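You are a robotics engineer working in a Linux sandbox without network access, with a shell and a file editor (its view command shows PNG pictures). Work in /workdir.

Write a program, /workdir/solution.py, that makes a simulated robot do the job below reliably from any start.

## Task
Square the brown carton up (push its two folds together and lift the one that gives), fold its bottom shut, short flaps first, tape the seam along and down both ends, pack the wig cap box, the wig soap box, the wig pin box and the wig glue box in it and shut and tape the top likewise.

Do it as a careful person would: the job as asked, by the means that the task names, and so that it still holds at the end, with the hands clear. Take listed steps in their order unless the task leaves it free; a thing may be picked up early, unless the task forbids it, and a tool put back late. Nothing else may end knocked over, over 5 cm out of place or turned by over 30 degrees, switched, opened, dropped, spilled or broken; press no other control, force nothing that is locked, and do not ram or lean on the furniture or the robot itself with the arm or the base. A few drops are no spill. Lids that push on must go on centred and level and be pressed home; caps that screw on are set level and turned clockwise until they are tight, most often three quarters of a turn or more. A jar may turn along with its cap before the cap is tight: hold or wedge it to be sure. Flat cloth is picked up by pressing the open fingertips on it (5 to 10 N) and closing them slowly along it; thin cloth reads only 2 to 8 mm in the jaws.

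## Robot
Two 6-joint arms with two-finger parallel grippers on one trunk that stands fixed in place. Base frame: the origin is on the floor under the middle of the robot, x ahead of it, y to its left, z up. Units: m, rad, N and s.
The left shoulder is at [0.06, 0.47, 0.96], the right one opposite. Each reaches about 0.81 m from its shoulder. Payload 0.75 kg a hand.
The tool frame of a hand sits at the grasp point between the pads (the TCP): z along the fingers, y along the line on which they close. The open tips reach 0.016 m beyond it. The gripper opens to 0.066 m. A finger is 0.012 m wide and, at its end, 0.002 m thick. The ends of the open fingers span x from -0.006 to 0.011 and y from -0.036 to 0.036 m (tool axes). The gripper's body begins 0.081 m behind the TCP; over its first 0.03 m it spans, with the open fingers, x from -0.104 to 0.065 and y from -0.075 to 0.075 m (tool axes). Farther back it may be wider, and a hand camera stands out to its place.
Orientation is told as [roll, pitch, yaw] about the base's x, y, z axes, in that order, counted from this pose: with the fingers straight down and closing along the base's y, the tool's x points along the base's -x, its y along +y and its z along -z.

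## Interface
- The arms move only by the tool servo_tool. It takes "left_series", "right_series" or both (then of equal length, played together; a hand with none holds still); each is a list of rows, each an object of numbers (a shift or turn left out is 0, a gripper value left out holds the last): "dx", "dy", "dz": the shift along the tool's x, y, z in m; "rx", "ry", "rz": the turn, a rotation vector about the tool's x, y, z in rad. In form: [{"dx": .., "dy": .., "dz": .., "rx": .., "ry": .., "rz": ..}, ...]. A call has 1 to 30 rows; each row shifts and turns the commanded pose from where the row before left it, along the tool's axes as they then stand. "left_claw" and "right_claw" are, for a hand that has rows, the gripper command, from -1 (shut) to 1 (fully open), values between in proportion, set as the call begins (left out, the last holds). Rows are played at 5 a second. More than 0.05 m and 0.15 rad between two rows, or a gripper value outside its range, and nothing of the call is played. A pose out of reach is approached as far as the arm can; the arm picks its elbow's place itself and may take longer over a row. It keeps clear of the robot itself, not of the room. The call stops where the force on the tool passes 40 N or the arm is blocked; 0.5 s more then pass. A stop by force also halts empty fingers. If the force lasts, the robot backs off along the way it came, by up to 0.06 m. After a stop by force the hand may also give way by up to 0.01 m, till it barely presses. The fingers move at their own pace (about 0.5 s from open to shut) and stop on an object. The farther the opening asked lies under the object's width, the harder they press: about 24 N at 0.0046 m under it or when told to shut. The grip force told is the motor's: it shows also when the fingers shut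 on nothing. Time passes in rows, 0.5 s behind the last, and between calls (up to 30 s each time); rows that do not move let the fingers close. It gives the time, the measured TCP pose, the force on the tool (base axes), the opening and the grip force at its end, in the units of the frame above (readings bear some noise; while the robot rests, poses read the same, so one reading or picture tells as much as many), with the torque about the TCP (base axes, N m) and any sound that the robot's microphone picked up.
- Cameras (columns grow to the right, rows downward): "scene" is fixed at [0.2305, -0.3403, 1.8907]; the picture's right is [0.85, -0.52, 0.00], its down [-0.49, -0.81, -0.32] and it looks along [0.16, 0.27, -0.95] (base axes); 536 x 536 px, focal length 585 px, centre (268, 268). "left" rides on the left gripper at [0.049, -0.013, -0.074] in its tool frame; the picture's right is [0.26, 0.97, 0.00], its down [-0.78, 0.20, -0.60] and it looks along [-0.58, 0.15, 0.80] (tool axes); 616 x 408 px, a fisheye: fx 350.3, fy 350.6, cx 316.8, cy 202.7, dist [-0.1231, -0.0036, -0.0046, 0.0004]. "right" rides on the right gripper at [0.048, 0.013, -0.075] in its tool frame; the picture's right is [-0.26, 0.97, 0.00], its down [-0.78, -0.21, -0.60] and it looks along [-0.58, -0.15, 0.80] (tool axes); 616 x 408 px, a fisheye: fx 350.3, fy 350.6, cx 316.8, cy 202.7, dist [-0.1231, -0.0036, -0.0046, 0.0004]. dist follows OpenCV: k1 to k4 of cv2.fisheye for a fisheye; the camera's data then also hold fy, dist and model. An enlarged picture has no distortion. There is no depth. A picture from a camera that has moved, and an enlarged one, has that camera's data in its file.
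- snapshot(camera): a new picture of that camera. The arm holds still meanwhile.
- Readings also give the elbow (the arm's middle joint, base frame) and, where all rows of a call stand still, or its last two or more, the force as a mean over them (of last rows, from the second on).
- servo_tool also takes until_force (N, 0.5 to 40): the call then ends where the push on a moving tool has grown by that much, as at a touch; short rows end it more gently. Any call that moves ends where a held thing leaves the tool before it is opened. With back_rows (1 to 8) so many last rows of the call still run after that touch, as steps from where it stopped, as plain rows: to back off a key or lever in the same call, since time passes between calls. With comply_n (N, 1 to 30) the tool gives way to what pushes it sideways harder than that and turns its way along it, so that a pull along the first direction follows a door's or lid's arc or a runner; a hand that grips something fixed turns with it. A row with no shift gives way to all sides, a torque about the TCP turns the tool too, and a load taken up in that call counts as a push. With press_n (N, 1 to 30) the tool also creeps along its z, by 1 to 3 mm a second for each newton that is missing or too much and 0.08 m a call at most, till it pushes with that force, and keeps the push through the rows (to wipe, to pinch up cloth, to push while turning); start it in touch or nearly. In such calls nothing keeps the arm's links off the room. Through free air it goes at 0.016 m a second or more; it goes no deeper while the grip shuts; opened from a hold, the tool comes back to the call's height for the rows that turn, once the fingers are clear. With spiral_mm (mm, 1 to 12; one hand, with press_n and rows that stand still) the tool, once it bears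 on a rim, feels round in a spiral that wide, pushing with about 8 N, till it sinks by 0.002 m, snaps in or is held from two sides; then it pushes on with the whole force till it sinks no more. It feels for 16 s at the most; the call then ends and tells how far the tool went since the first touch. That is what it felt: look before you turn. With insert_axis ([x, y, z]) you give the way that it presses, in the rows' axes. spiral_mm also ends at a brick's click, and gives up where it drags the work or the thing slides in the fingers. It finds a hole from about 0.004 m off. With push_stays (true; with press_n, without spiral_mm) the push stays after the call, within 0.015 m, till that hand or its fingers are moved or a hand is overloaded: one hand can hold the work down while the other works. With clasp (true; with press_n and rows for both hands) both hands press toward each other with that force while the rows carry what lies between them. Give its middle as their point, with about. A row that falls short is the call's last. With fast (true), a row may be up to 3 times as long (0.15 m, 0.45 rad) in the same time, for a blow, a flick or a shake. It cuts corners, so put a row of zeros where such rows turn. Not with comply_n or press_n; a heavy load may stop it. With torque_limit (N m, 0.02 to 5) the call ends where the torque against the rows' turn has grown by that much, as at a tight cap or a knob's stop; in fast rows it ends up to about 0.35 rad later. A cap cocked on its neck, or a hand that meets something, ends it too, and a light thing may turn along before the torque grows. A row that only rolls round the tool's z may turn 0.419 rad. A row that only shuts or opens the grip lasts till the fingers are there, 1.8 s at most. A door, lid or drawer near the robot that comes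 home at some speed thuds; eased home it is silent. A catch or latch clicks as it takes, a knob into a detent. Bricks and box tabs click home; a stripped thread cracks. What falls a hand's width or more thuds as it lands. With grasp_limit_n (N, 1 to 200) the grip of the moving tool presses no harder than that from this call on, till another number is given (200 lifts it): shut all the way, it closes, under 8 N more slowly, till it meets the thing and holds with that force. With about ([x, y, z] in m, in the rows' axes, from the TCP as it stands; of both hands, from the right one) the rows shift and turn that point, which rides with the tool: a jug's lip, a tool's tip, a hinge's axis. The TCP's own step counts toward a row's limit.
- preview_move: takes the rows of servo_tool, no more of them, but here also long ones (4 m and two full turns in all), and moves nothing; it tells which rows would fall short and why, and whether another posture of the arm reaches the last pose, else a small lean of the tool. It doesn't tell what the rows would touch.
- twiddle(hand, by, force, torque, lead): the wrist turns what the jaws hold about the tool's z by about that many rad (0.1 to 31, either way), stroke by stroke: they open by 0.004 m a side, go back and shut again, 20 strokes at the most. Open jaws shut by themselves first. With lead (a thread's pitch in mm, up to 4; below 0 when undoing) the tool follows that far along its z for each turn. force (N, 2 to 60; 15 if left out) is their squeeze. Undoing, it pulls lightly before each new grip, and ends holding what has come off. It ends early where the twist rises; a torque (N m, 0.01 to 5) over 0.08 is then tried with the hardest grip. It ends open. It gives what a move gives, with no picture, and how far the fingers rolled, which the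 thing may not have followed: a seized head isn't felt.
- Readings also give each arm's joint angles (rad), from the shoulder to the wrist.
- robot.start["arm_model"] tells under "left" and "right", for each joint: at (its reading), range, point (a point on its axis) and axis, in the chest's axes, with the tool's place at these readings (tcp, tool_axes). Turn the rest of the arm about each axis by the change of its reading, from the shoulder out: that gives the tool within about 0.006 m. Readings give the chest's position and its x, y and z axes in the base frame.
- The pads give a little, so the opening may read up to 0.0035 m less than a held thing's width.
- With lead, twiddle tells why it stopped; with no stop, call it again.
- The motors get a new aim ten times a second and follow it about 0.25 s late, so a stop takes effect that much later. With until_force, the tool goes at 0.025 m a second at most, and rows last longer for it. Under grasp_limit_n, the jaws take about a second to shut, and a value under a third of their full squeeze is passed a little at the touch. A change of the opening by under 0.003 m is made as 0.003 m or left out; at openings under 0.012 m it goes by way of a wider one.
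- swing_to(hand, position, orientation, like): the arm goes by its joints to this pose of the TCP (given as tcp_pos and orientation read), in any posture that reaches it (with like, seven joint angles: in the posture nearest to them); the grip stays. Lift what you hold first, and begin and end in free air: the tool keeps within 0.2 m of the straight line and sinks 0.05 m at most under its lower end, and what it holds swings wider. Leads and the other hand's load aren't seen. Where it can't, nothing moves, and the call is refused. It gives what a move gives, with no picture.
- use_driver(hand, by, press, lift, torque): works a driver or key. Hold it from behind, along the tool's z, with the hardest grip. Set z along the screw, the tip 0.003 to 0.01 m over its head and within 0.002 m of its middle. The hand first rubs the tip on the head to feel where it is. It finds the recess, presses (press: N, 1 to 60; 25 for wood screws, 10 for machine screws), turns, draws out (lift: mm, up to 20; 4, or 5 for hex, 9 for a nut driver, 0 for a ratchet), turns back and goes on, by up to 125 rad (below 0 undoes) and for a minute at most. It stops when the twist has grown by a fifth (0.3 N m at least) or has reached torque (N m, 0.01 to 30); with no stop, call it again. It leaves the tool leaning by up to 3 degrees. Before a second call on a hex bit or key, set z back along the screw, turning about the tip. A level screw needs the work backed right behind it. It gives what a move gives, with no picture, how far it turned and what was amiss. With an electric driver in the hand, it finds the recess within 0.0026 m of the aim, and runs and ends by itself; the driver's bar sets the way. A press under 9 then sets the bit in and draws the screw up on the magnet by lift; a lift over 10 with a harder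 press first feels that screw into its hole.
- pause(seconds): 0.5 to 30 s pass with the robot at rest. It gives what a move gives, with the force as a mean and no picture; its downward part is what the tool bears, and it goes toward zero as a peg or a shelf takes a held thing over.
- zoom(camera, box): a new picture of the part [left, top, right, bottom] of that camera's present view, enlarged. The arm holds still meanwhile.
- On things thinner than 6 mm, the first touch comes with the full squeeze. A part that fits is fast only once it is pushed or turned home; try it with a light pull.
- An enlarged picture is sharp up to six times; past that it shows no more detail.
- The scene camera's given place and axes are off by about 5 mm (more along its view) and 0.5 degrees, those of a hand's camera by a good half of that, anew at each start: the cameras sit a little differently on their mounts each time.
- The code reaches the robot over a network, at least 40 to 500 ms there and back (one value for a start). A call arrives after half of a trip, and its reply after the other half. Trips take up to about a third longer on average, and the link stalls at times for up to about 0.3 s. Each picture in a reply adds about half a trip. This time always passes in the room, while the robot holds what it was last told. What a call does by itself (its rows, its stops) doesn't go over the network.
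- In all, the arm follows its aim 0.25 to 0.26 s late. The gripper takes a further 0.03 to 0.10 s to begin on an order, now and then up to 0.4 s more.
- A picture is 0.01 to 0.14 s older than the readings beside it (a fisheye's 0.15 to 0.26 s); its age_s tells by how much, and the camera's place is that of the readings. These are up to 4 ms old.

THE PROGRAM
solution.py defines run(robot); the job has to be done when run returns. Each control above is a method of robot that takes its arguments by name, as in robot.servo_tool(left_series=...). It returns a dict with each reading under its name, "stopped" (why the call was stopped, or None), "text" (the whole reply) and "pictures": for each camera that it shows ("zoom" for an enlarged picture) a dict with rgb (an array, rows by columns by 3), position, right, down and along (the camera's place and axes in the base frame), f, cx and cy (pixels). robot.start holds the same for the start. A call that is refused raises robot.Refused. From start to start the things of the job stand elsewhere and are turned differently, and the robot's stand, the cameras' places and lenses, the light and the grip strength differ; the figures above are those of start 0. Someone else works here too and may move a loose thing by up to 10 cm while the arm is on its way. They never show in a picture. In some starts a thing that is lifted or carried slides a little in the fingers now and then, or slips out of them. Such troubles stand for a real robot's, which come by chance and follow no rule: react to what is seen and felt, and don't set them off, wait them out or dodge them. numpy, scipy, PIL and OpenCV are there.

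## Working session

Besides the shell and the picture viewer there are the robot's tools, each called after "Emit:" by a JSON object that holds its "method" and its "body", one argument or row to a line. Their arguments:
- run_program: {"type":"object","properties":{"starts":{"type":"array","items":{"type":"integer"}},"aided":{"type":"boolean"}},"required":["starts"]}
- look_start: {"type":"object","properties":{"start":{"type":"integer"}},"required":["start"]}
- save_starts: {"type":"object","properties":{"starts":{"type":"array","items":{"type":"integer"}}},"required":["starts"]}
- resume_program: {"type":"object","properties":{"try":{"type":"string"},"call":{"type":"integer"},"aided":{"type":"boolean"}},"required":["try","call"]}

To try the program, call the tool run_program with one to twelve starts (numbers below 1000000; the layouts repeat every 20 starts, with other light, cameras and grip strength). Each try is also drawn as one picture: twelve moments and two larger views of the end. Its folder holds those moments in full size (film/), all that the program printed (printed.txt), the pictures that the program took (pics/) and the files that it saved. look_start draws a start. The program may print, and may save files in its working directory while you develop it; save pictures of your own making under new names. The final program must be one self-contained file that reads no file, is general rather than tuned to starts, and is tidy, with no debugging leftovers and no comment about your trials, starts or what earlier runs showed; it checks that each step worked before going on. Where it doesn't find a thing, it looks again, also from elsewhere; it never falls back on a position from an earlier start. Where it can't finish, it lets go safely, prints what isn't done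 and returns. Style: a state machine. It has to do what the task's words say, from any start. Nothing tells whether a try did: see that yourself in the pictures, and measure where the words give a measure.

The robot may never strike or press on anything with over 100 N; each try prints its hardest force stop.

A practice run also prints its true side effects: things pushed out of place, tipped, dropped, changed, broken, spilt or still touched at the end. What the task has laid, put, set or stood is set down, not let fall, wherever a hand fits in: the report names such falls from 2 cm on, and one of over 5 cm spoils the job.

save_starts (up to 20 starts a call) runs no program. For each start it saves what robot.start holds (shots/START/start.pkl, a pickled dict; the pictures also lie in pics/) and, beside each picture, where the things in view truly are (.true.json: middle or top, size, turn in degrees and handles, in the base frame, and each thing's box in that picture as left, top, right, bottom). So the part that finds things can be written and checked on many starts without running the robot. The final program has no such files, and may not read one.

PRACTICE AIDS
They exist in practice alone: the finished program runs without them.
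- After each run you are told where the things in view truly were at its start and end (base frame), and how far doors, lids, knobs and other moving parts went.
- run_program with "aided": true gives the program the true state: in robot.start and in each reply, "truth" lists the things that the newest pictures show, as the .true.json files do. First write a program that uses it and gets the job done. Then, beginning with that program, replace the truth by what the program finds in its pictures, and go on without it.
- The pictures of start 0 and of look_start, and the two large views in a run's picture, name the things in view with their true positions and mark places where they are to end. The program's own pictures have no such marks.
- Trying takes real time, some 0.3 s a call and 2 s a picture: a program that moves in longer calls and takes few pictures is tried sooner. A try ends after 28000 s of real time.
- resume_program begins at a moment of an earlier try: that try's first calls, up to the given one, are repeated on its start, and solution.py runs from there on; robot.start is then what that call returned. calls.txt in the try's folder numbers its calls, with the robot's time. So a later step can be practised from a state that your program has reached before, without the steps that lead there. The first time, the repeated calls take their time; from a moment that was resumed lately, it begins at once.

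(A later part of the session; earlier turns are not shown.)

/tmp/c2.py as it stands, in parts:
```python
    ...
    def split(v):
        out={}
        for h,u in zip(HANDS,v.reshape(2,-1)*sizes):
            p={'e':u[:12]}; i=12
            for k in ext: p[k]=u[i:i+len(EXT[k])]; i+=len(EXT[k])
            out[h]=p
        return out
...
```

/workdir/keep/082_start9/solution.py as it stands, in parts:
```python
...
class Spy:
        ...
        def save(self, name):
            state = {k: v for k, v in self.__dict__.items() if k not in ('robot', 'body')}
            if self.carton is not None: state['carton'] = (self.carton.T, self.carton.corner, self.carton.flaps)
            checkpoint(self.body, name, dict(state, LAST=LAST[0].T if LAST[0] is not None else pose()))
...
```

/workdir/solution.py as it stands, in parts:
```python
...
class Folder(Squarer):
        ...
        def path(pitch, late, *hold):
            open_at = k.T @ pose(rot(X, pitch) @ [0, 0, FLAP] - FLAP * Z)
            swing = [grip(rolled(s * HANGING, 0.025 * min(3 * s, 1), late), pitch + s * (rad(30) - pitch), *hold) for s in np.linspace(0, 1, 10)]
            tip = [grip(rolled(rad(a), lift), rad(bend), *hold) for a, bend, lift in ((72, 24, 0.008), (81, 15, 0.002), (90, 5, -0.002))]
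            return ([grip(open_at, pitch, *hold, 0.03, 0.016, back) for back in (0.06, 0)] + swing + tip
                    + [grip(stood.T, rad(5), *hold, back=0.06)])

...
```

Emit:
{"method": "run_program", "body": {
  "starts": [212,213,214,215,216,217,218,219]
}}

```text
start 212: the program ran to its end; ended at 1169 s after 582 calls; force stops 0; side effects: none; picture: runs/116_start212/film.png
truly, at the start (base frame, m): brown carton middle [0.4, 0.165, 0.742], turned -90.0 degrees; wig cap box middle [0.306, -0.185, 0.761], turned -109.0 degrees; brown carton inside top [0.355, 0.165, 0.818], turned -90.0 degrees; wig soap box middle [0.388, -0.209, 0.76], turned -107.0 degrees; wig pin box middle [0.467, -0.233, 0.758], turned -106.0 degrees; wig glue box middle [0.536, -0.253, 0.759], turned -104.0 degrees; brown carton front bottom flap middle [0.311, 0.165, 0.742], turned to 0.0 degrees (shut 90.0, open 0.0); brown carton left bottom flap middle [0.315, 0.2, 0.748], turned to 0.0 degrees (shut 90.0, open 0.0); brown carton back bottom flap middle [0.311, 0.015, 0.751], turned to 0.0 degrees (shut 90.0, open 0.0); brown carton left wall middle [0.4, 0.2, 0.748], turned to 2.0 degrees (shut 90.0, open 0.0); brown carton back wall middle [0.4, 0.015, 0.751], turned to 178.0 degrees (shut 90.0, open 0.0); order tray middle [0.421, -0.219, 0.745], turned -107.0 degrees; brown carton back top flap middle [0.489, 0.015, 0.751], turned to 0.0 degrees (shut 90.0, open 0.0); brown carton left top flap middle [0.485, 0.2, 0.748], turned to 0.0 degrees (shut 90.0, open 0.0); brown carton front top flap middle [0.489, 0.165, 0.742], turned to 0.0 degrees (shut 90.0, open 0.0)
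truly, at the end (base frame, m): brown carton middle [0.338, 0.173, 0.792], turned 34.0 degrees; red tape gun middle [0.412, 0.399, 0.773], turned 2.0 degrees; brown carton left top flap middle [0.322, 0.071, 0.839], turned to 90.1 degrees (shut 90.0, open 0.0); packing tray middle [0.42, 0.395, 0.745], turned -90.0 degrees; brown carton right top flap middle [0.446, 0.151, 0.839], turned to 90.0 degrees (shut 90.0, open 0.0); brown carton left wall middle [0.291, 0.048, 0.792], turned to 87.5 degrees (shut 90.0, open 0.0); brown carton right wall middle [0.477, 0.173, 0.792], turned to 87.5 degrees (shut 90.0, open 0.0); brown carton back top flap middle [0.408, 0.081, 0.843], turned to 90.3 degrees (shut 90.0, open 0.0); brown carton front top flap middle [0.36, 0.141, 0.843], turned to 90.3 degrees (shut 90.0, open 0.0); brown carton back wall middle [0.429, 0.049, 0.792], turned to 92.5 degrees (shut 90.0, open 0.0); order tray middle [0.421, -0.219, 0.745], turned -107.0 degrees; carton leaflet middle [0.734, 0.085, 0.873], turned -92.0 degrees
truly, parts that move: brown carton front bottom flap turns from 90 (shut) to 0 (open) degrees: 0 at the start, 0 to 90.4 on the way, 90 at the end; brown carton left bottom flap turns from 90 (shut) to 0 (open) degrees: 0 at the start, 0 to 152.4 on the way, 89.7 at the end; brown carton back bottom flap turns from 90 (shut) to 0 (open) degrees: 0 at the start, -6.9 to 90.4 on the way, 90 at the end; brown carton left wall turns from 90 (shut) to 0 (open) degrees: 2 at the start, 2 to 135 on the way, 87.5 at the end; brown carton back wall turns from 90 (shut) to 0 (open) degrees: 178 at the start, 45 to 178 on the way, 92.5 at the end; brown carton back top flap turns from 90 (shut) to 0 (open) degrees: 0 at the start, -77.2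 to 90.4 on the way, 90.3 at the end; brown carton left top flap turns from 90 (shut) to 0 (open) degrees: 0 at the start, 0 to 146.4 on the way, 90.1 at the end; brown carton front top flap turns from 90 (shut) to 0 (open) degrees: 0 at the start, -67.3 to 90.3 on the way, 90.3 at the end

start 213: the program ran to its end; ended at 1276 s after 612 calls; force stops 0; side effects: none; picture: runs/116_start213/film.png
truly, at the start (base frame, m): wig cap box middle [0.25, -0.207, 0.761], turned -107.0 degrees; brown carton inside top [0.303, 0.165, 0.818], turned -90.0 degrees; wig soap box middle [0.333, -0.228, 0.76], turned -105.0 degrees; wig pin box middle [0.413, -0.249, 0.758], turned -103.0 degrees; wig glue box middle [0.482, -0.267, 0.759], turned -102.0 degrees; order tray middle [0.366, -0.237, 0.745], turned -104.0 degrees; brown carton left wall middle [0.348, 0.2, 0.748], turned to 2.0 degrees (shut 90.0, open 0.0); brown carton left top flap middle [0.433, 0.2, 0.748], turned to 0.0 degrees (shut 90.0, open 0.0); brown carton front top flap middle [0.437, 0.165, 0.742], turned to 0.0 degrees (shut 90.0, open 0.0); brown carton right wall middle [0.347, -0.02, 0.744], turned to 2.0 degrees (shut 90.0, open 0.0); brown carton right top flap middle [0.432, -0.02, 0.744], turned to -0.0 degrees (shut 90.0, open 0.0); brown carton left bottom flap middle [0.263, 0.2, 0.748], turned to 0.0 degrees (shut 90.0, open 0.0); brown carton back wall middle [0.348, 0.015, 0.751], turned to 178.0 degrees (shut 90.0, open 0.0); brown carton back top flap middle [0.436, 0.015, 0.751], turned to 0.0 degrees (shut 90.0, open 0.0); brown carton front bottom flap middle [0.259, 0.165, 0.742], turned to 0.0 degrees (shut 90.0, open 0.0); brown carton right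 bottom flap middle [0.263, -0.02, 0.744], turned to -0.0 degrees (shut 90.0, open 0.0)
truly, at the end (base frame, m): brown carton middle [0.347, 0.166, 0.792], turned 32.0 degrees; brown carton left top flap middle [0.328, 0.065, 0.839], turned to 90.0 degrees (shut 90.0, open 0.0); red tape gun middle [0.359, 0.435, 0.773], turned -3.0 degrees; brown carton right top flap middle [0.454, 0.141, 0.839], turned to 90.0 degrees (shut 90.0, open 0.0); brown carton left wall middle [0.296, 0.043, 0.792], turned to 87.4 degrees (shut 90.0, open 0.0); brown carton right wall middle [0.485, 0.163, 0.792], turned to 87.4 degrees (shut 90.0, open 0.0); brown carton front top flap middle [0.367, 0.134, 0.843], turned to 90.3 degrees (shut 90.0, open 0.0); brown carton back top flap middle [0.414, 0.072, 0.843], turned to 90.3 degrees (shut 90.0, open 0.0); packing tray middle [0.362, 0.436, 0.745], turned -95.0 degrees; brown carton back wall middle [0.435, 0.04, 0.792], turned to 92.6 degrees (shut 90.0, open 0.0); order tray middle [0.366, -0.237, 0.745], turned -104.0 degrees; carton leaflet middle [0.674, 0.137, 0.873], turned -95.0 degrees
truly, parts that move: brown carton left wall turns from 90 (shut) to 0 (open) degrees: 2 at the start, 2 to 135 on the way, 87.4 at the end; brown carton left top flap turns from 90 (shut) to 0 (open) degrees: 0 at the start, 0 to 146.4 on the way, 90 at the end; brown carton front top flap turns from 90 (shut) to 0 (open) degrees: 0 at the start, -70.4 to 90.4 on the way, 90.3 at the end; brown carton right wall turns from 90 (shut) to 0 (open) degrees: 2 at the start, 2 to 135 on the way, 87.4 at the end; brown carton right top flap turns from 90 (shut) to 0 (open) degrees: -0 at the start, -0.1 to 141 on the way, 90 at the end; brown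 carton left bottom flap turns from 90 (shut) to 0 (open) degrees: 0 at the start, 0 to 152.8 on the way, 89.7 at the end; brown carton back wall turns from 90 (shut) to 0 (open) degrees: 178 at the start, 45 to 178 on the way, 92.6 at the end; brown carton back top flap turns from 90 (shut) to 0 (open) degrees: 0 at the start, -77.3 to 90.3 on the way, 90.3 at the end

start 214: the program ran to its end; ended at 1049 s after 580 calls; force stops 0; side effects: none; picture: runs/116_start214/film.png
truly, at the start (base frame, m): brown carton middle [0.5, 0.115, 0.742], turned -90.0 degrees; wig cap box middle [0.378, -0.249, 0.761], turned -89.0 degrees; brown carton inside top [0.455, 0.115, 0.818], turned -90.0 degrees; wig soap box middle [0.464, -0.244, 0.76], turned -87.0 degrees; wig pin box middle [0.546, -0.24, 0.758], turned -86.0 degrees; wig glue box middle [0.618, -0.236, 0.759], turned -84.0 degrees; brown carton back bottom flap middle [0.411, -0.035, 0.751], turned to 0.0 degrees (shut 90.0, open 0.0); order tray middle [0.498, -0.243, 0.745], turned -87.0 degrees; brown carton back wall middle [0.5, -0.035, 0.751], turned to 178.0 degrees (shut 90.0, open 0.0); brown carton left bottom flap middle [0.415, 0.15, 0.748], turned to 0.0 degrees (shut 90.0, open 0.0); brown carton front bottom flap middle [0.411, 0.115, 0.742], turned to 0.0 degrees (shut 90.0, open 0.0); brown carton left wall middle [0.5, 0.15, 0.748], turned to 2.0 degrees (shut 90.0, open 0.0); brown carton back top flap middle [0.589, -0.035, 0.751], turned to 0.0 degrees (shut 90.0, open 0.0); brown carton left top flap middle [0.585, 0.15, 0.748], turned to 0.0 degrees (shut 90.0, open 0.0); brown carton front top flap middle [0.589, 0.115, 0.742], turned to 0.0 degrees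 (shut 90.0, open 0.0); red tape gun middle [0.502, 0.378, 0.773], turned 1.0 degrees
truly, at the end (base frame, m): brown carton middle [0.345, 0.17, 0.792], turned 29.0 degrees; red tape gun middle [0.506, 0.378, 0.773], turned 3.0 degrees; packing tray middle [0.506, 0.378, 0.745], turned -89.0 degrees; brown carton left top flap middle [0.32, 0.07, 0.839], turned to 90.0 degrees (shut 90.0, open 0.0); brown carton right top flap middle [0.45, 0.14, 0.839], turned to 90.0 degrees (shut 90.0, open 0.0); brown carton right wall middle [0.483, 0.16, 0.792], turned to 87.4 degrees (shut 90.0, open 0.0); brown carton left wall middle [0.288, 0.05, 0.792], turned to 87.4 degrees (shut 90.0, open 0.0); brown carton front top flap middle [0.363, 0.137, 0.843], turned to 90.3 degrees (shut 90.0, open 0.0); brown carton back top flap middle [0.407, 0.073, 0.843], turned to 90.3 degrees (shut 90.0, open 0.0); brown carton back wall middle [0.426, 0.04, 0.792], turned to 92.6 degrees (shut 90.0, open 0.0); order tray middle [0.498, -0.243, 0.745], turned -86.0 degrees; carton leaflet middle [0.826, 0.08, 0.873], turned -96.0 degrees
truly, parts that move: brown carton back bottom flap turns from 90 (shut) to 0 (open) degrees: 0 at the start, -25.4 to 90.3 on the way, 90 at the end; brown carton back wall turns from 90 (shut) to 0 (open) degrees: 178 at the start, 45 to 178 on the way, 92.6 at the end; brown carton left bottom flap turns from 90 (shut) to 0 (open) degrees: 0 at the start, 0 to 148.9 on the way, 89.7 at the end; brown carton front bottom flap turns from 90 (shut) to 0 (open) degrees: 0 at the start, -1.6 to 90.4 on the way, 90 at the end; brown carton left wall turns from 90 (shut) to 0 (open) degrees: 2 at the start, 2 to 135 on the way, 87.4 at the end; brown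 carton back top flap turns from 90 (shut) to 0 (open) degrees: 0 at the start, -71.6 to 90.3 on the way, 90.3 at the end; brown carton left top flap turns from 90 (shut) to 0 (open) degrees: 0 at the start, 0 to 146.4 on the way, 90 at the end; brown carton front top flap turns from 90 (shut) to 0 (open) degrees: 0 at the start, -72.2 to 90.3 on the way, 90.3 at the end

start 215: the program ran to its end; ended at 1086 s after 614 calls; force stops 0; side effects: none; picture: runs/116_start215/film.png
truly, at the start (base frame, m): brown carton middle [0.5, 0.115, 0.742], turned -90.0 degrees; wig cap box middle [0.38, -0.307, 0.761], turned -95.0 degrees; brown carton inside top [0.455, 0.115, 0.818], turned -90.0 degrees; wig soap box middle [0.466, -0.311, 0.76], turned -93.0 degrees; wig pin box middle [0.548, -0.314, 0.758], turned -92.0 degrees; wig glue box middle [0.62, -0.317, 0.759], turned -90.0 degrees; brown carton front bottom flap middle [0.411, 0.115, 0.742], turned to 0.0 degrees (shut 90.0, open 0.0); brown carton left bottom flap middle [0.415, 0.15, 0.748], turned to 0.0 degrees (shut 90.0, open 0.0); brown carton back bottom flap middle [0.411, -0.035, 0.751], turned to 0.0 degrees (shut 90.0, open 0.0); brown carton left wall middle [0.5, 0.15, 0.748], turned to 2.0 degrees (shut 90.0, open 0.0); brown carton back wall middle [0.5, -0.035, 0.751], turned to 178.0 degrees (shut 90.0, open 0.0); order tray middle [0.5, -0.312, 0.745], turned -93.0 degrees; brown carton left top flap middle [0.585, 0.15, 0.748], turned to 0.0 degrees (shut 90.0, open 0.0); brown carton front top flap middle [0.589, 0.115, 0.742], turned to 0.0 degrees (shut 90.0, open 0.0); brown carton back top flap middle [0.589, -0.035, 0.751], turned to 0.0 degrees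 (shut 90.0, open 0.0); red tape gun middle [0.511, 0.394, 0.773], turned -5.0 degrees
truly, at the end (base frame, m): brown carton middle [0.346, 0.167, 0.792], turned 29.0 degrees; red tape gun middle [0.518, 0.398, 0.773], turned -6.0 degrees; packing tray middle [0.515, 0.393, 0.745], turned -95.0 degrees; brown carton left top flap middle [0.32, 0.067, 0.839], turned to 90.0 degrees (shut 90.0, open 0.0); brown carton right top flap middle [0.451, 0.135, 0.839], turned to 90.0 degrees (shut 90.0, open 0.0); brown carton left wall middle [0.288, 0.047, 0.792], turned to 87.7 degrees (shut 90.0, open 0.0); brown carton right wall middle [0.484, 0.155, 0.792], turned to 87.7 degrees (shut 90.0, open 0.0); brown carton back top flap middle [0.407, 0.069, 0.843], turned to 90.3 degrees (shut 90.0, open 0.0); brown carton front top flap middle [0.364, 0.133, 0.843], turned to 90.3 degrees (shut 90.0, open 0.0); brown carton back wall middle [0.425, 0.035, 0.792], turned to 92.3 degrees (shut 90.0, open 0.0); order tray middle [0.5, -0.312, 0.745], turned -93.0 degrees
truly, parts that move: brown carton front bottom flap turns from 90 (shut) to 0 (open) degrees: 0 at the start, -1.9 to 90.4 on the way, 90 at the end; brown carton left bottom flap turns from 90 (shut) to 0 (open) degrees: 0 at the start, 0 to 144.6 on the way, 89.7 at the end; brown carton back bottom flap turns from 90 (shut) to 0 (open) degrees: 0 at the start, -12.3 to 90.3 on the way, 90 at the end; brown carton left wall turns from 90 (shut) to 0 (open) degrees: 2 at the start, 2 to 134.7 on the way, 87.7 at the end; brown carton back wall turns from 90 (shut) to 0 (open) degrees: 178 at the start, 45.3 to 178 on the way, 92.3 at the end; brown carton left top flap turns from 90 (shut) to 0 (open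) degrees: 0 at the start, 0 to 146.2 on the way, 90 at the end; brown carton front top flap turns from 90 (shut) to 0 (open) degrees: 0 at the start, -72.1 to 90.3 on the way, 90.3 at the end; brown carton back top flap turns from 90 (shut) to 0 (open) degrees: 0 at the start, -68.8 to 90.3 on the way, 90.3 at the end

start 216: the program ran to its end; ended at 1105 s after 601 calls; force stops 0; side effects: none; picture: runs/116_start216/film.png
truly, at the start (base frame, m): wig cap box middle [0.295, -0.199, 0.761], turned -81.0 degrees; brown carton inside top [0.355, 0.215, 0.818], turned -90.0 degrees; wig soap box middle [0.379, -0.182, 0.76], turned -79.0 degrees; wig pin box middle [0.459, -0.166, 0.758], turned -78.0 degrees; wig glue box middle [0.53, -0.152, 0.759], turned -76.0 degrees; brown carton left wall middle [0.4, 0.25, 0.748], turned to 2.0 degrees (shut 90.0, open 0.0); brown carton left bottom flap middle [0.315, 0.25, 0.748], turned to 0.0 degrees (shut 90.0, open 0.0); brown carton front bottom flap middle [0.311, 0.215, 0.742], turned to 0.0 degrees (shut 90.0, open 0.0); brown carton left top flap middle [0.485, 0.25, 0.748], turned to 0.0 degrees (shut 90.0, open 0.0); brown carton front top flap middle [0.489, 0.215, 0.742], turned to 0.0 degrees (shut 90.0, open 0.0); red tape gun middle [0.401, 0.487, 0.773], turned 0.0 degrees; brown carton back wall middle [0.4, 0.065, 0.751], turned to 178.0 degrees (shut 90.0, open 0.0); brown carton back bottom flap middle [0.311, 0.065, 0.751], turned to 0.0 degrees (shut 90.0, open 0.0); packing tray middle [0.405, 0.486, 0.745], turned -90.0 degrees; brown carton back top flap middle [0.489, 0.065, 0.751], turned to 0.0 degrees (shut 90.0, open 0.0); brown carton right wall middle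 [0.4, 0.03, 0.744], turned to 2.0 degrees (shut 90.0, open 0.0)
truly, at the end (base frame, m): brown carton middle [0.341, 0.17, 0.792], turned 33.0 degrees; brown carton left top flap middle [0.321, 0.067, 0.839], turned to 90.4 degrees (shut 90.0, open 0.0); brown carton right top flap middle [0.446, 0.146, 0.839], turned to 90.3 degrees (shut 90.0, open 0.0); brown carton left wall middle [0.29, 0.045, 0.792], turned to 88.8 degrees (shut 90.0, open 0.0); brown carton right wall middle [0.478, 0.167, 0.792], turned to 88.8 degrees (shut 90.0, open 0.0); red tape gun middle [0.397, 0.489, 0.773], turned 3.0 degrees; brown carton front top flap middle [0.361, 0.138, 0.843], turned to 90.3 degrees (shut 90.0, open 0.0); brown carton back top flap middle [0.406, 0.075, 0.843], turned to 90.3 degrees (shut 90.0, open 0.0); packing tray middle [0.405, 0.486, 0.745], turned -90.0 degrees; brown carton back wall middle [0.426, 0.042, 0.792], turned to 91.2 degrees (shut 90.0, open 0.0); order tray middle [0.412, -0.175, 0.745], turned -79.0 degrees; carton leaflet middle [0.734, 0.172, 0.873], turned -84.0 degrees
truly, parts that move: brown carton left wall turns from 90 (shut) to 0 (open) degrees: 2 at the start, 2 to 135 on the way, 88.8 at the end; brown carton left bottom flap turns from 90 (shut) to 0 (open) degrees: 0 at the start, 0 to 147.5 on the way, 89.7 at the end; brown carton front bottom flap turns from 90 (shut) to 0 (open) degrees: 0 at the start, 0 to 90.5 on the way, 90 at the end; brown carton left top flap turns from 90 (shut) to 0 (open) degrees: 0 at the start, 0 to 146.2 on the way, 90.4 at the end; brown carton front top flap turns from 90 (shut) to 0 (open) degrees: 0 at the start, -68.6 to 90.4 on the way, 90.3 at the end; brown carton back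 wall turns from 90 (shut) to 0 (open) degrees: 178 at the start, 45 to 178 on the way, 91.2 at the end; brown carton back bottom flap turns from 90 (shut) to 0 (open) degrees: 0 at the start, -29.2 to 90.5 on the way, 90 at the end; brown carton back top flap turns from 90 (shut) to 0 (open) degrees: 0 at the start, -76.2 to 90.4 on the way, 90.3 at the end

start 217: the program ran to its end; ended at 1149 s after 601 calls; force stops 0; side effects: none; picture: runs/116_start217/film.png
truly, at the start (base frame, m): brown carton middle [0.35, 0.165, 0.742], turned -90.0 degrees; wig cap box middle [0.231, -0.233, 0.761], turned -102.0 degrees; brown carton inside top [0.305, 0.165, 0.818], turned -90.0 degrees; wig soap box middle [0.316, -0.248, 0.76], turned -101.0 degrees; wig pin box middle [0.396, -0.262, 0.758], turned -99.0 degrees; wig glue box middle [0.467, -0.274, 0.759], turned -97.0 degrees; brown carton left wall middle [0.35, 0.2, 0.748], turned to 2.0 degrees (shut 90.0, open 0.0); brown carton left top flap middle [0.435, 0.2, 0.748], turned to 0.0 degrees (shut 90.0, open 0.0); brown carton front top flap middle [0.439, 0.165, 0.742], turned to 0.0 degrees (shut 90.0, open 0.0); brown carton left bottom flap middle [0.265, 0.2, 0.748], turned to 0.0 degrees (shut 90.0, open 0.0); brown carton front bottom flap middle [0.261, 0.165, 0.742], turned to 0.0 degrees (shut 90.0, open 0.0); brown carton back wall middle [0.35, 0.015, 0.751], turned to 178.0 degrees (shut 90.0, open 0.0); brown carton back top flap middle [0.439, 0.015, 0.751], turned to 0.0 degrees (shut 90.0, open 0.0); brown carton right bottom flap middle [0.265, -0.02, 0.744], turned to -0.0 degrees (shut 90.0, open 0.0); order tray middle [0.349, -0.254, 0.745], turned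 -100.0 degrees; brown carton back bottom flap middle [0.261, 0.015, 0.751], turned to 0.0 degrees (shut 90.0, open 0.0)
truly, at the end (base frame, m): brown carton middle [0.344, 0.167, 0.792], turned 33.0 degrees; red tape gun middle [0.356, 0.4, 0.773], turned 2.0 degrees; brown carton left top flap middle [0.326, 0.064, 0.839], turned to 90.0 degrees (shut 90.0, open 0.0); brown carton right top flap middle [0.45, 0.143, 0.839], turned to 90.0 degrees (shut 90.0, open 0.0); brown carton left wall middle [0.294, 0.042, 0.792], turned to 88.5 degrees (shut 90.0, open 0.0); brown carton right wall middle [0.482, 0.165, 0.792], turned to 88.5 degrees (shut 90.0, open 0.0); packing tray middle [0.359, 0.398, 0.745], turned -91.0 degrees; brown carton front top flap middle [0.365, 0.135, 0.843], turned to 90.3 degrees (shut 90.0, open 0.0); brown carton back top flap middle [0.411, 0.072, 0.843], turned to 90.3 degrees (shut 90.0, open 0.0); brown carton back wall middle [0.432, 0.04, 0.792], turned to 91.5 degrees (shut 90.0, open 0.0); order tray middle [0.349, -0.254, 0.745], turned -100.0 degrees; carton leaflet middle [0.685, 0.125, 0.873], turned -98.0 degrees
truly, parts that move: brown carton left wall turns from 90 (shut) to 0 (open) degrees: 2 at the start, 2 to 135 on the way, 88.5 at the end; brown carton left top flap turns from 90 (shut) to 0 (open) degrees: 0 at the start, 0 to 146.5 on the way, 90 at the end; brown carton front top flap turns from 90 (shut) to 0 (open) degrees: 0 at the start, -66.3 to 90.4 on the way, 90.3 at the end; brown carton left bottom flap turns from 90 (shut) to 0 (open) degrees: 0 at the start, 0 to 146.2 on the way, 89.7 at the end; brown carton front bottom flap turns from 90 (shut) to 0 (open) degrees: 0 at the start, -0.1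 to 90.5 on the way, 90 at the end; brown carton back wall turns from 90 (shut) to 0 (open) degrees: 178 at the start, 45 to 178 on the way, 91.5 at the end; brown carton back top flap turns from 90 (shut) to 0 (open) degrees: 0 at the start, -76.4 to 90.3 on the way, 90.3 at the end; brown carton right bottom flap turns from 90 (shut) to 0 (open) degrees: -0 at the start, -0 to 152.7 on the way, 89.7 at the end

start 218: the program ran to its end; ended at 1056 s after 581 calls; force stops 0; side effects: none; picture: runs/116_start218/film.png
truly, at the start (base frame, m): brown carton middle [0.5, 0.115, 0.742], turned -90.0 degrees; wig cap box middle [0.403, -0.241, 0.761], turned -87.0 degrees; brown carton inside top [0.455, 0.115, 0.818], turned -90.0 degrees; wig soap box middle [0.489, -0.232, 0.76], turned -85.0 degrees; wig pin box middle [0.57, -0.224, 0.758], turned -83.0 degrees; wig glue box middle [0.642, -0.217, 0.759], turned -82.0 degrees; brown carton front bottom flap middle [0.411, 0.115, 0.742], turned to 0.0 degrees (shut 90.0, open 0.0); brown carton left bottom flap middle [0.415, 0.15, 0.748], turned to 0.0 degrees (shut 90.0, open 0.0); brown carton back bottom flap middle [0.411, -0.035, 0.751], turned to 0.0 degrees (shut 90.0, open 0.0); brown carton left wall middle [0.5, 0.15, 0.748], turned to 2.0 degrees (shut 90.0, open 0.0); brown carton back wall middle [0.5, -0.035, 0.751], turned to 178.0 degrees (shut 90.0, open 0.0); order tray middle [0.522, -0.229, 0.745], turned -84.0 degrees; brown carton left top flap middle [0.585, 0.15, 0.748], turned to 0.0 degrees (shut 90.0, open 0.0); brown carton front top flap middle [0.589, 0.115, 0.742], turned to 0.0 degrees (shut 90.0, open 0.0); brown carton back top flap middle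 [0.589, -0.035, 0.751], turned to 0.0 degrees (shut 90.0, open 0.0); red tape gun middle [0.509, 0.39, 0.773], turned 2.0 degrees
truly, at the end (base frame, m): brown carton middle [0.343, 0.179, 0.792], turned 31.0 degrees; red tape gun middle [0.505, 0.393, 0.773], turned 4.0 degrees; packing tray middle [0.513, 0.39, 0.745], turned -88.0 degrees; brown carton left top flap middle [0.322, 0.078, 0.839], turned to 90.0 degrees (shut 90.0, open 0.0); brown carton right top flap middle [0.45, 0.153, 0.839], turned to 90.0 degrees (shut 90.0, open 0.0); brown carton left wall middle [0.291, 0.057, 0.792], turned to 87.5 degrees (shut 90.0, open 0.0); brown carton right wall middle [0.482, 0.174, 0.792], turned to 87.5 degrees (shut 90.0, open 0.0); brown carton back top flap middle [0.409, 0.084, 0.843], turned to 90.3 degrees (shut 90.0, open 0.0); brown carton front top flap middle [0.363, 0.147, 0.843], turned to 90.3 degrees (shut 90.0, open 0.0); brown carton back wall middle [0.429, 0.052, 0.792], turned to 92.5 degrees (shut 90.0, open 0.0); order tray middle [0.523, -0.229, 0.745], turned -84.0 degrees
truly, parts that move: brown carton front bottom flap turns from 90 (shut) to 0 (open) degrees: 0 at the start, -0.8 to 90.4 on the way, 90 at the end; brown carton left bottom flap turns from 90 (shut) to 0 (open) degrees: 0 at the start, 0 to 150.7 on the way, 89.7 at the end; brown carton back bottom flap turns from 90 (shut) to 0 (open) degrees: 0 at the start, -28.4 to 90.4 on the way, 90 at the end; brown carton left wall turns from 90 (shut) to 0 (open) degrees: 2 at the start, 2 to 134.6 on the way, 87.5 at the end; brown carton back wall turns from 90 (shut) to 0 (open) degrees: 178 at the start, 45.4 to 178 on the way, 92.5 at the end; brown carton left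 top flap turns from 90 (shut) to 0 (open) degrees: 0 at the start, 0 to 146.3 on the way, 90 at the end; brown carton front top flap turns from 90 (shut) to 0 (open) degrees: 0 at the start, -73.2 to 90.3 on the way, 90.3 at the end; brown carton back top flap turns from 90 (shut) to 0 (open) degrees: 0 at the start, -71.7 to 90.3 on the way, 90.3 at the end

start 219: the program ran to its end; ended at 1287 s after 612 calls; force stops 0; side effects: none; picture: runs/116_start219/film.png
truly, at the start (base frame, m): wig cap box middle [0.254, -0.259, 0.761], turned -90.0 degrees; brown carton inside top [0.305, 0.165, 0.818], turned -90.0 degrees; wig soap box middle [0.34, -0.256, 0.76], turned -89.0 degrees; wig pin box middle [0.422, -0.253, 0.758], turned -87.0 degrees; wig glue box middle [0.494, -0.251, 0.759], turned -86.0 degrees; order tray middle [0.374, -0.255, 0.745], turned -88.0 degrees; brown carton back wall middle [0.35, 0.015, 0.751], turned to 178.0 degrees (shut 90.0, open 0.0); brown carton left wall middle [0.35, 0.2, 0.748], turned to 2.0 degrees (shut 90.0, open 0.0); brown carton back bottom flap middle [0.261, 0.015, 0.751], turned to 0.0 degrees (shut 90.0, open 0.0); brown carton front bottom flap middle [0.261, 0.165, 0.742], turned to 0.0 degrees (shut 90.0, open 0.0); brown carton left bottom flap middle [0.265, 0.2, 0.748], turned to 0.0 degrees (shut 90.0, open 0.0); brown carton back top flap middle [0.439, 0.015, 0.751], turned to 0.0 degrees (shut 90.0, open 0.0); brown carton front top flap middle [0.439, 0.165, 0.742], turned to 0.0 degrees (shut 90.0, open 0.0); brown carton right wall middle [0.35, -0.02, 0.744], turned to 2.0 degrees (shut 90.0, open 0.0); brown carton left top flap middle [0.435, 0.2, 0.748],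 turned to 0.0 degrees (shut 90.0, open 0.0); brown carton right top flap middle [0.435, -0.02, 0.744], turned to -0.0 degrees (shut 90.0, open 0.0)
truly, at the end (base frame, m): brown carton middle [0.346, 0.175, 0.792], turned 31.0 degrees; brown carton left top flap middle [0.324, 0.074, 0.839], turned to 90.0 degrees (shut 90.0, open 0.0); brown carton right top flap middle [0.452, 0.147, 0.839], turned to 90.2 degrees (shut 90.0, open 0.0); brown carton left wall middle [0.293, 0.053, 0.792], turned to 87.4 degrees (shut 90.0, open 0.0); brown carton right wall middle [0.484, 0.168, 0.792], turned to 87.4 degrees (shut 90.0, open 0.0); red tape gun middle [0.356, 0.446, 0.773], turned -8.0 degrees; brown carton front top flap middle [0.365, 0.142, 0.843], turned to 90.3 degrees (shut 90.0, open 0.0); brown carton back top flap middle [0.411, 0.079, 0.843], turned to 90.3 degrees (shut 90.0, open 0.0); packing tray middle [0.364, 0.443, 0.745], turned -101.0 degrees; brown carton back wall middle [0.431, 0.047, 0.792], turned to 92.6 degrees (shut 90.0, open 0.0); order tray middle [0.374, -0.255, 0.745], turned -88.0 degrees; carton leaflet middle [0.697, 0.075, 0.873], turned -84.0 degrees
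truly, parts that move: brown carton back wall turns from 90 (shut) to 0 (open) degrees: 178 at the start, 45 to 178 on the way, 92.6 at the end; brown carton left wall turns from 90 (shut) to 0 (open) degrees: 2 at the start, 2 to 135 on the way, 87.4 at the end; brown carton back bottom flap turns from 90 (shut) to 0 (open) degrees: 0 at the start, -12.9 to 90.4 on the way, 90 at the end; brown carton front bottom flap turns from 90 (shut) to 0 (open) degrees: 0 at the start, 0 to 90.4 on the way, 90 at the end; brown carton left bottom flap turns from 90 (shut) to 0 (open) degrees: 0 at the start, 0 to 151.6 on the way, 89.7 at the end; brown carton back top flap turns from 90 (shut) to 0 (open) degrees: 0 at the start, -76.2 to 90.3 on the way, 90.3 at the end; brown carton front top flap turns from 90 (shut) to 0 (open) degrees: 0 at the start, -66.5 to 90.4 on the way, 90.3 at the end; brown carton right wall turns from 90 (shut) to 0 (open) degrees: 2 at the start, 2 to 135 on the way, 87.4 at the end
```

```bash
cd /workdir; cat runs/116_*/printed.txt | wc -c; cmp solution.py keep/final_115.py && echo same
for d in runs/116_*; do echo -n "${d#runs/}: "; ls $d/pics | grep png | sort -n | awk -F'[_.]' '{n=$1+0; if(n>62) printf "%s%s", (n-p>12?" " n ":":(n-p>1?",":"")), toupper(substr($2,1,1)); p=n}'; echo; done
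python3 - <<'E'
import glob,os
from PIL import Image, ImageDraw
ds=sorted(glob.glob('/workdir/runs/116_start*'))
w,h=266,176
o=Image.new('RGB',(6*w,4*h))
for i,d in enumerate(ds):
    ps=sorted((int(os.path.basename(p).split('_')[0]),p) for p in glob.glob(d+'/pics/*.png'))
    last=[max(x for x in ps if hand in x[1]) for hand in ('left','right')]
    # last look into the carton: a right picture followed two calls later by a left one
    ins=[a for a,b in zip(ps,ps[1:]) if 'right' in a[1] and 'left' in b[1] and b[0]-a[0]==2 and a[0]>300][-1]
    k=ps.index(ins)
    if all('right' in x[1] for x in ps[k-3:k]) and ins[0]-ps[k-1][0]<8: ins=ps[k-3]
    for j,(n,f) in enumerate([ins]+last):
        m=Image.open(f).convert('RGB').resize((w,h),Image.LANCZOS); ImageDraw.Draw(m).text((4,4),'%s:%d'%(d[-3:],n),fill=(0,0,255))
        o.paste(m,(((i%2)*3+j)*w,(i//2)*h))
o.save('/tmp/l116.png')
E
```

```text
0
same
116_start212: ,L,R 101:LR 120:LR 138:LR 157:LR 175:LR,L,L 205:R,R 247:R,R 267:L,LR 294:LR 312:LR 329:LR 345:LR,R,R 370:R,L,R,R 397:R,L,R,R 424:R,L,R,R 448:R,L,LR 473:LR 489:LR 505:LR 521:LR 538:LR,L,L 566:R,R 606:R,R 625:L,LR
116_start213: ,LR 87:LR 114:LR 133:LR 151:LR 170:LR 188:LR,L,L 217:R,R 262:R,R 282:L,LR 309:LR 327:LR 344:LR 360:LR,R,R 385:R,L,R,R 410:R,L,R,R 435:R,L,R,R,LR,R,R 482:R,L,LR 506:LR 522:L,R 538:LR 554:LR 571:LR,L,L 599:R,R 639:R,R 658:L,LR
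116_start214: ,LR 85:LR 112:LR 131:LR 149:LR 168:LR 186:LR,L,L 216:R,R 259:R,R 279:L,LR 306:LR 324:LR 341:LR 357:LR,R,R 382:R,L,R,R 407:R,L,R,R 432:R,L,R,R 457:R,L,LR 481:LR 498:LR 514:LR 530:LR,L,L 560:R,R 602:R,R 622:L,LR
116_start215: ,LR 85:LR 121:LR 140:LR 158:LR 175:LR 193:LR,L,L 223:R,R 266:R,R 286:L,LR 313:LR 331:LR 348:LR 364:LR,R,R 388:R,L,R,R 412:R,L,R,R,LR,R,R 457:R,L,R,R 482:R,R,R,R,L,LR 518:LR 535:LR 551:LR 567:LR,L,L 595:R,R 637:R,R 657:L,LR
116_start216: ,LR 108:LR 137:LR 156:LR 174:LR 191:LR 209:LR,L,L 239:R,R 281:R,R 302:L,LR 329:LR 347:LR 364:LR 380:LR,R,R 405:R,L,R,R 431:R,L,R,R 458:R,L,R,R 486:R,L,LR 509:L,R 526:LR 542:LR 559:LR,L,L 587:R,R 627:R,R 646:L,LR
116_start217: ,L,R 86:LR 117:LR 137:LR 155:LR 176:LR 194:LR,L,L 223:R,R 268:R,R 290:L,LR 317:LR 335:LR 352:LR 368:LR,R,R 393:R,L,R,R 418:R,L,R,R 443:R,L,R,R 468:R,L,LR 492:LR 508:LR 524:LR 540:LR 556:LR,L,L 584:R,R 627:R,R 647:L,LR
116_start218: ,LR 83:LR 110:LR 129:LR 147:LR 166:LR 184:LR,L,L 216:R,R 258:R,R 278:L,LR 305:LR 323:LR 340:LR 356:LR,R,R 380:R,L,R,R 405:R,L,R,R 431:R,L,R,R 456:R,L,LR 480:LR 497:LR 513:LR 529:LR,L,L 557:R,R 600:R,R 620:L,LR
116_start219: ,LR 87:LR 118:LR 137:LR 155:LR 174:LR 192:LR,L,L 221:R,R 265:R,R 287:L,LR 313:LR 331:LR 348:LR 365:LR,R,R,R,L,R,R,R,R 419:R,L,R,R 444:R,L,R,R 469:R,L,R,R 495:R,L,LR 520:LR 536:LR 552:LR 569:LR,L,L 597:R,R 638:R,R 658:L,LR
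```

View /tmp/l116.png

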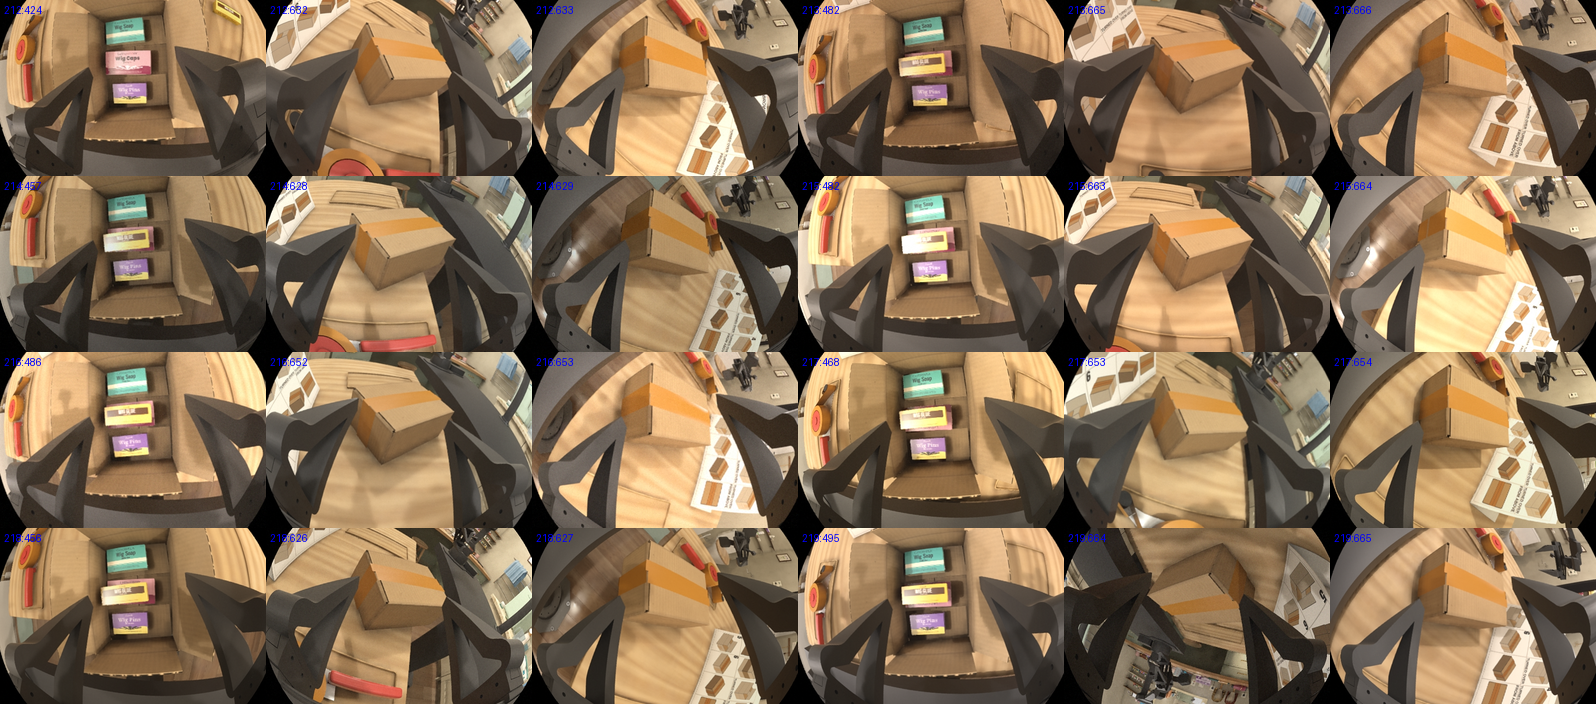

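```bash
cd /workdir && ls runs/116_start216/pics | grep png | sort -n | sed 's/.png//' | awk '$1+0>55 && $1+0<140' | tr '\n' ' '; echo; ls runs/116_start219/pics | grep png | sort -n | sed 's/.png//' | awk '$1+0>360 && $1+0<425' | tr '\n' ' '; echo
python3 - <<'E'
import glob,os
from PIL import Image, ImageDraw
ds=sorted(glob.glob('/workdir/runs/11[56]_start2*'))
w,h=266,176
items=[]
def pics(d): return sorted((int(os.path.basename(p).split('_')[0]),p) for p in glob.glob(d+'/pics/*.png'))
first={200:301,201:486,202:312,203:395,204:317,205:343,206:317,207:305,208:308,209:297,210:307,211:313,212:294,213:309,214:306,215:313,216:329,217:317,218:305,219:313}
for d in ds:
    s=int(d[-3:]); items.append((s,max(x for x in pics(d) if x[0]<first[s] and 'right' in x[1])))
for s,n in ((212,448),(216,70),(216,108),(219,386)):
    items.append((s,min(pics('/workdir/runs/116_start%d'%s),key=lambda x:abs(x[0]-n))))
o=Image.new('RGB',(6*w,4*h))
for i,(s,(n,f)) in enumerate(items):
    m=Image.open(f).convert('RGB').resize((w,h),Image.LANCZOS); ImageDraw.Draw(m).text((4,4),'%d:%d'%(s,n),fill=(0,0,255)); o.paste(m,((i%6)*w,(i//6)*h))
o.save('/tmp/b116.png')
E
grep -n -i -E "print\(|open\(|pickle|truth|#.*(trial|run |start [0-9])" solution.py
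```

```text
056_right 060_right 067_left 068_right 108_left 109_right 137_left 138_right 
365_left 366_right 370_right 375_right 386_right 388_left 392_right 396_right 400_right 405_right 419_right 421_left 
2132:        print("Stopped before %r (last trouble: %s). Not done: %s." % (self.state, trouble, ", ".join(left)))
```

View /tmp/b116.png

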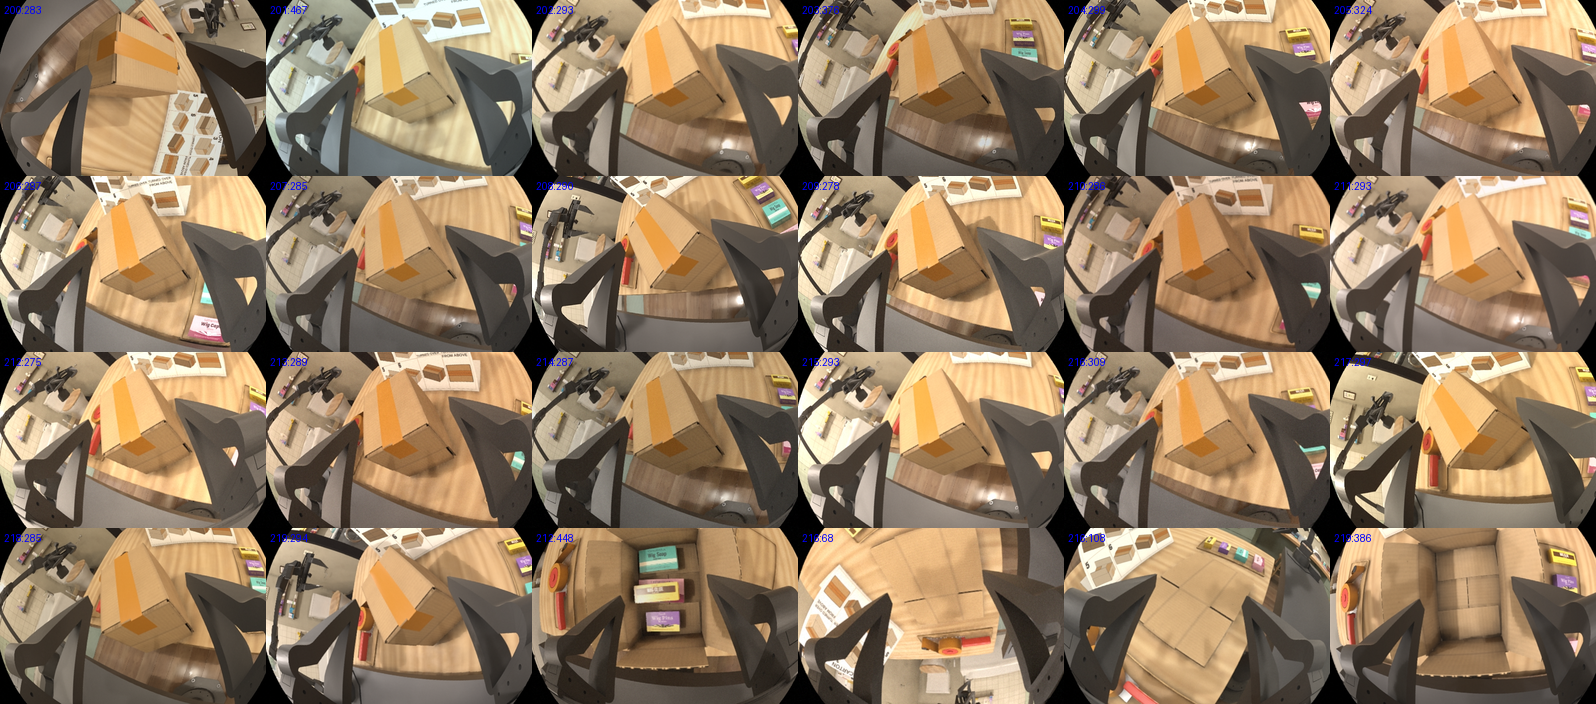

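```bash
cd /workdir && cmp solution.py keep/final_115.py && echo "identical to tested build" && python3 -m py_compile solution.py && echo compiles && wc -l solution.py && grep -nE "open\(|pickle|truth|np\.load|imread|imwrite|\.save\(|print\(" solution.py
```

```text
identical to tested build
compiles
2283 solution.py
2132:        print("Stopped before %r (last trouble: %s). Not done: %s." % (self.state, trouble, ", ".join(left)))
```

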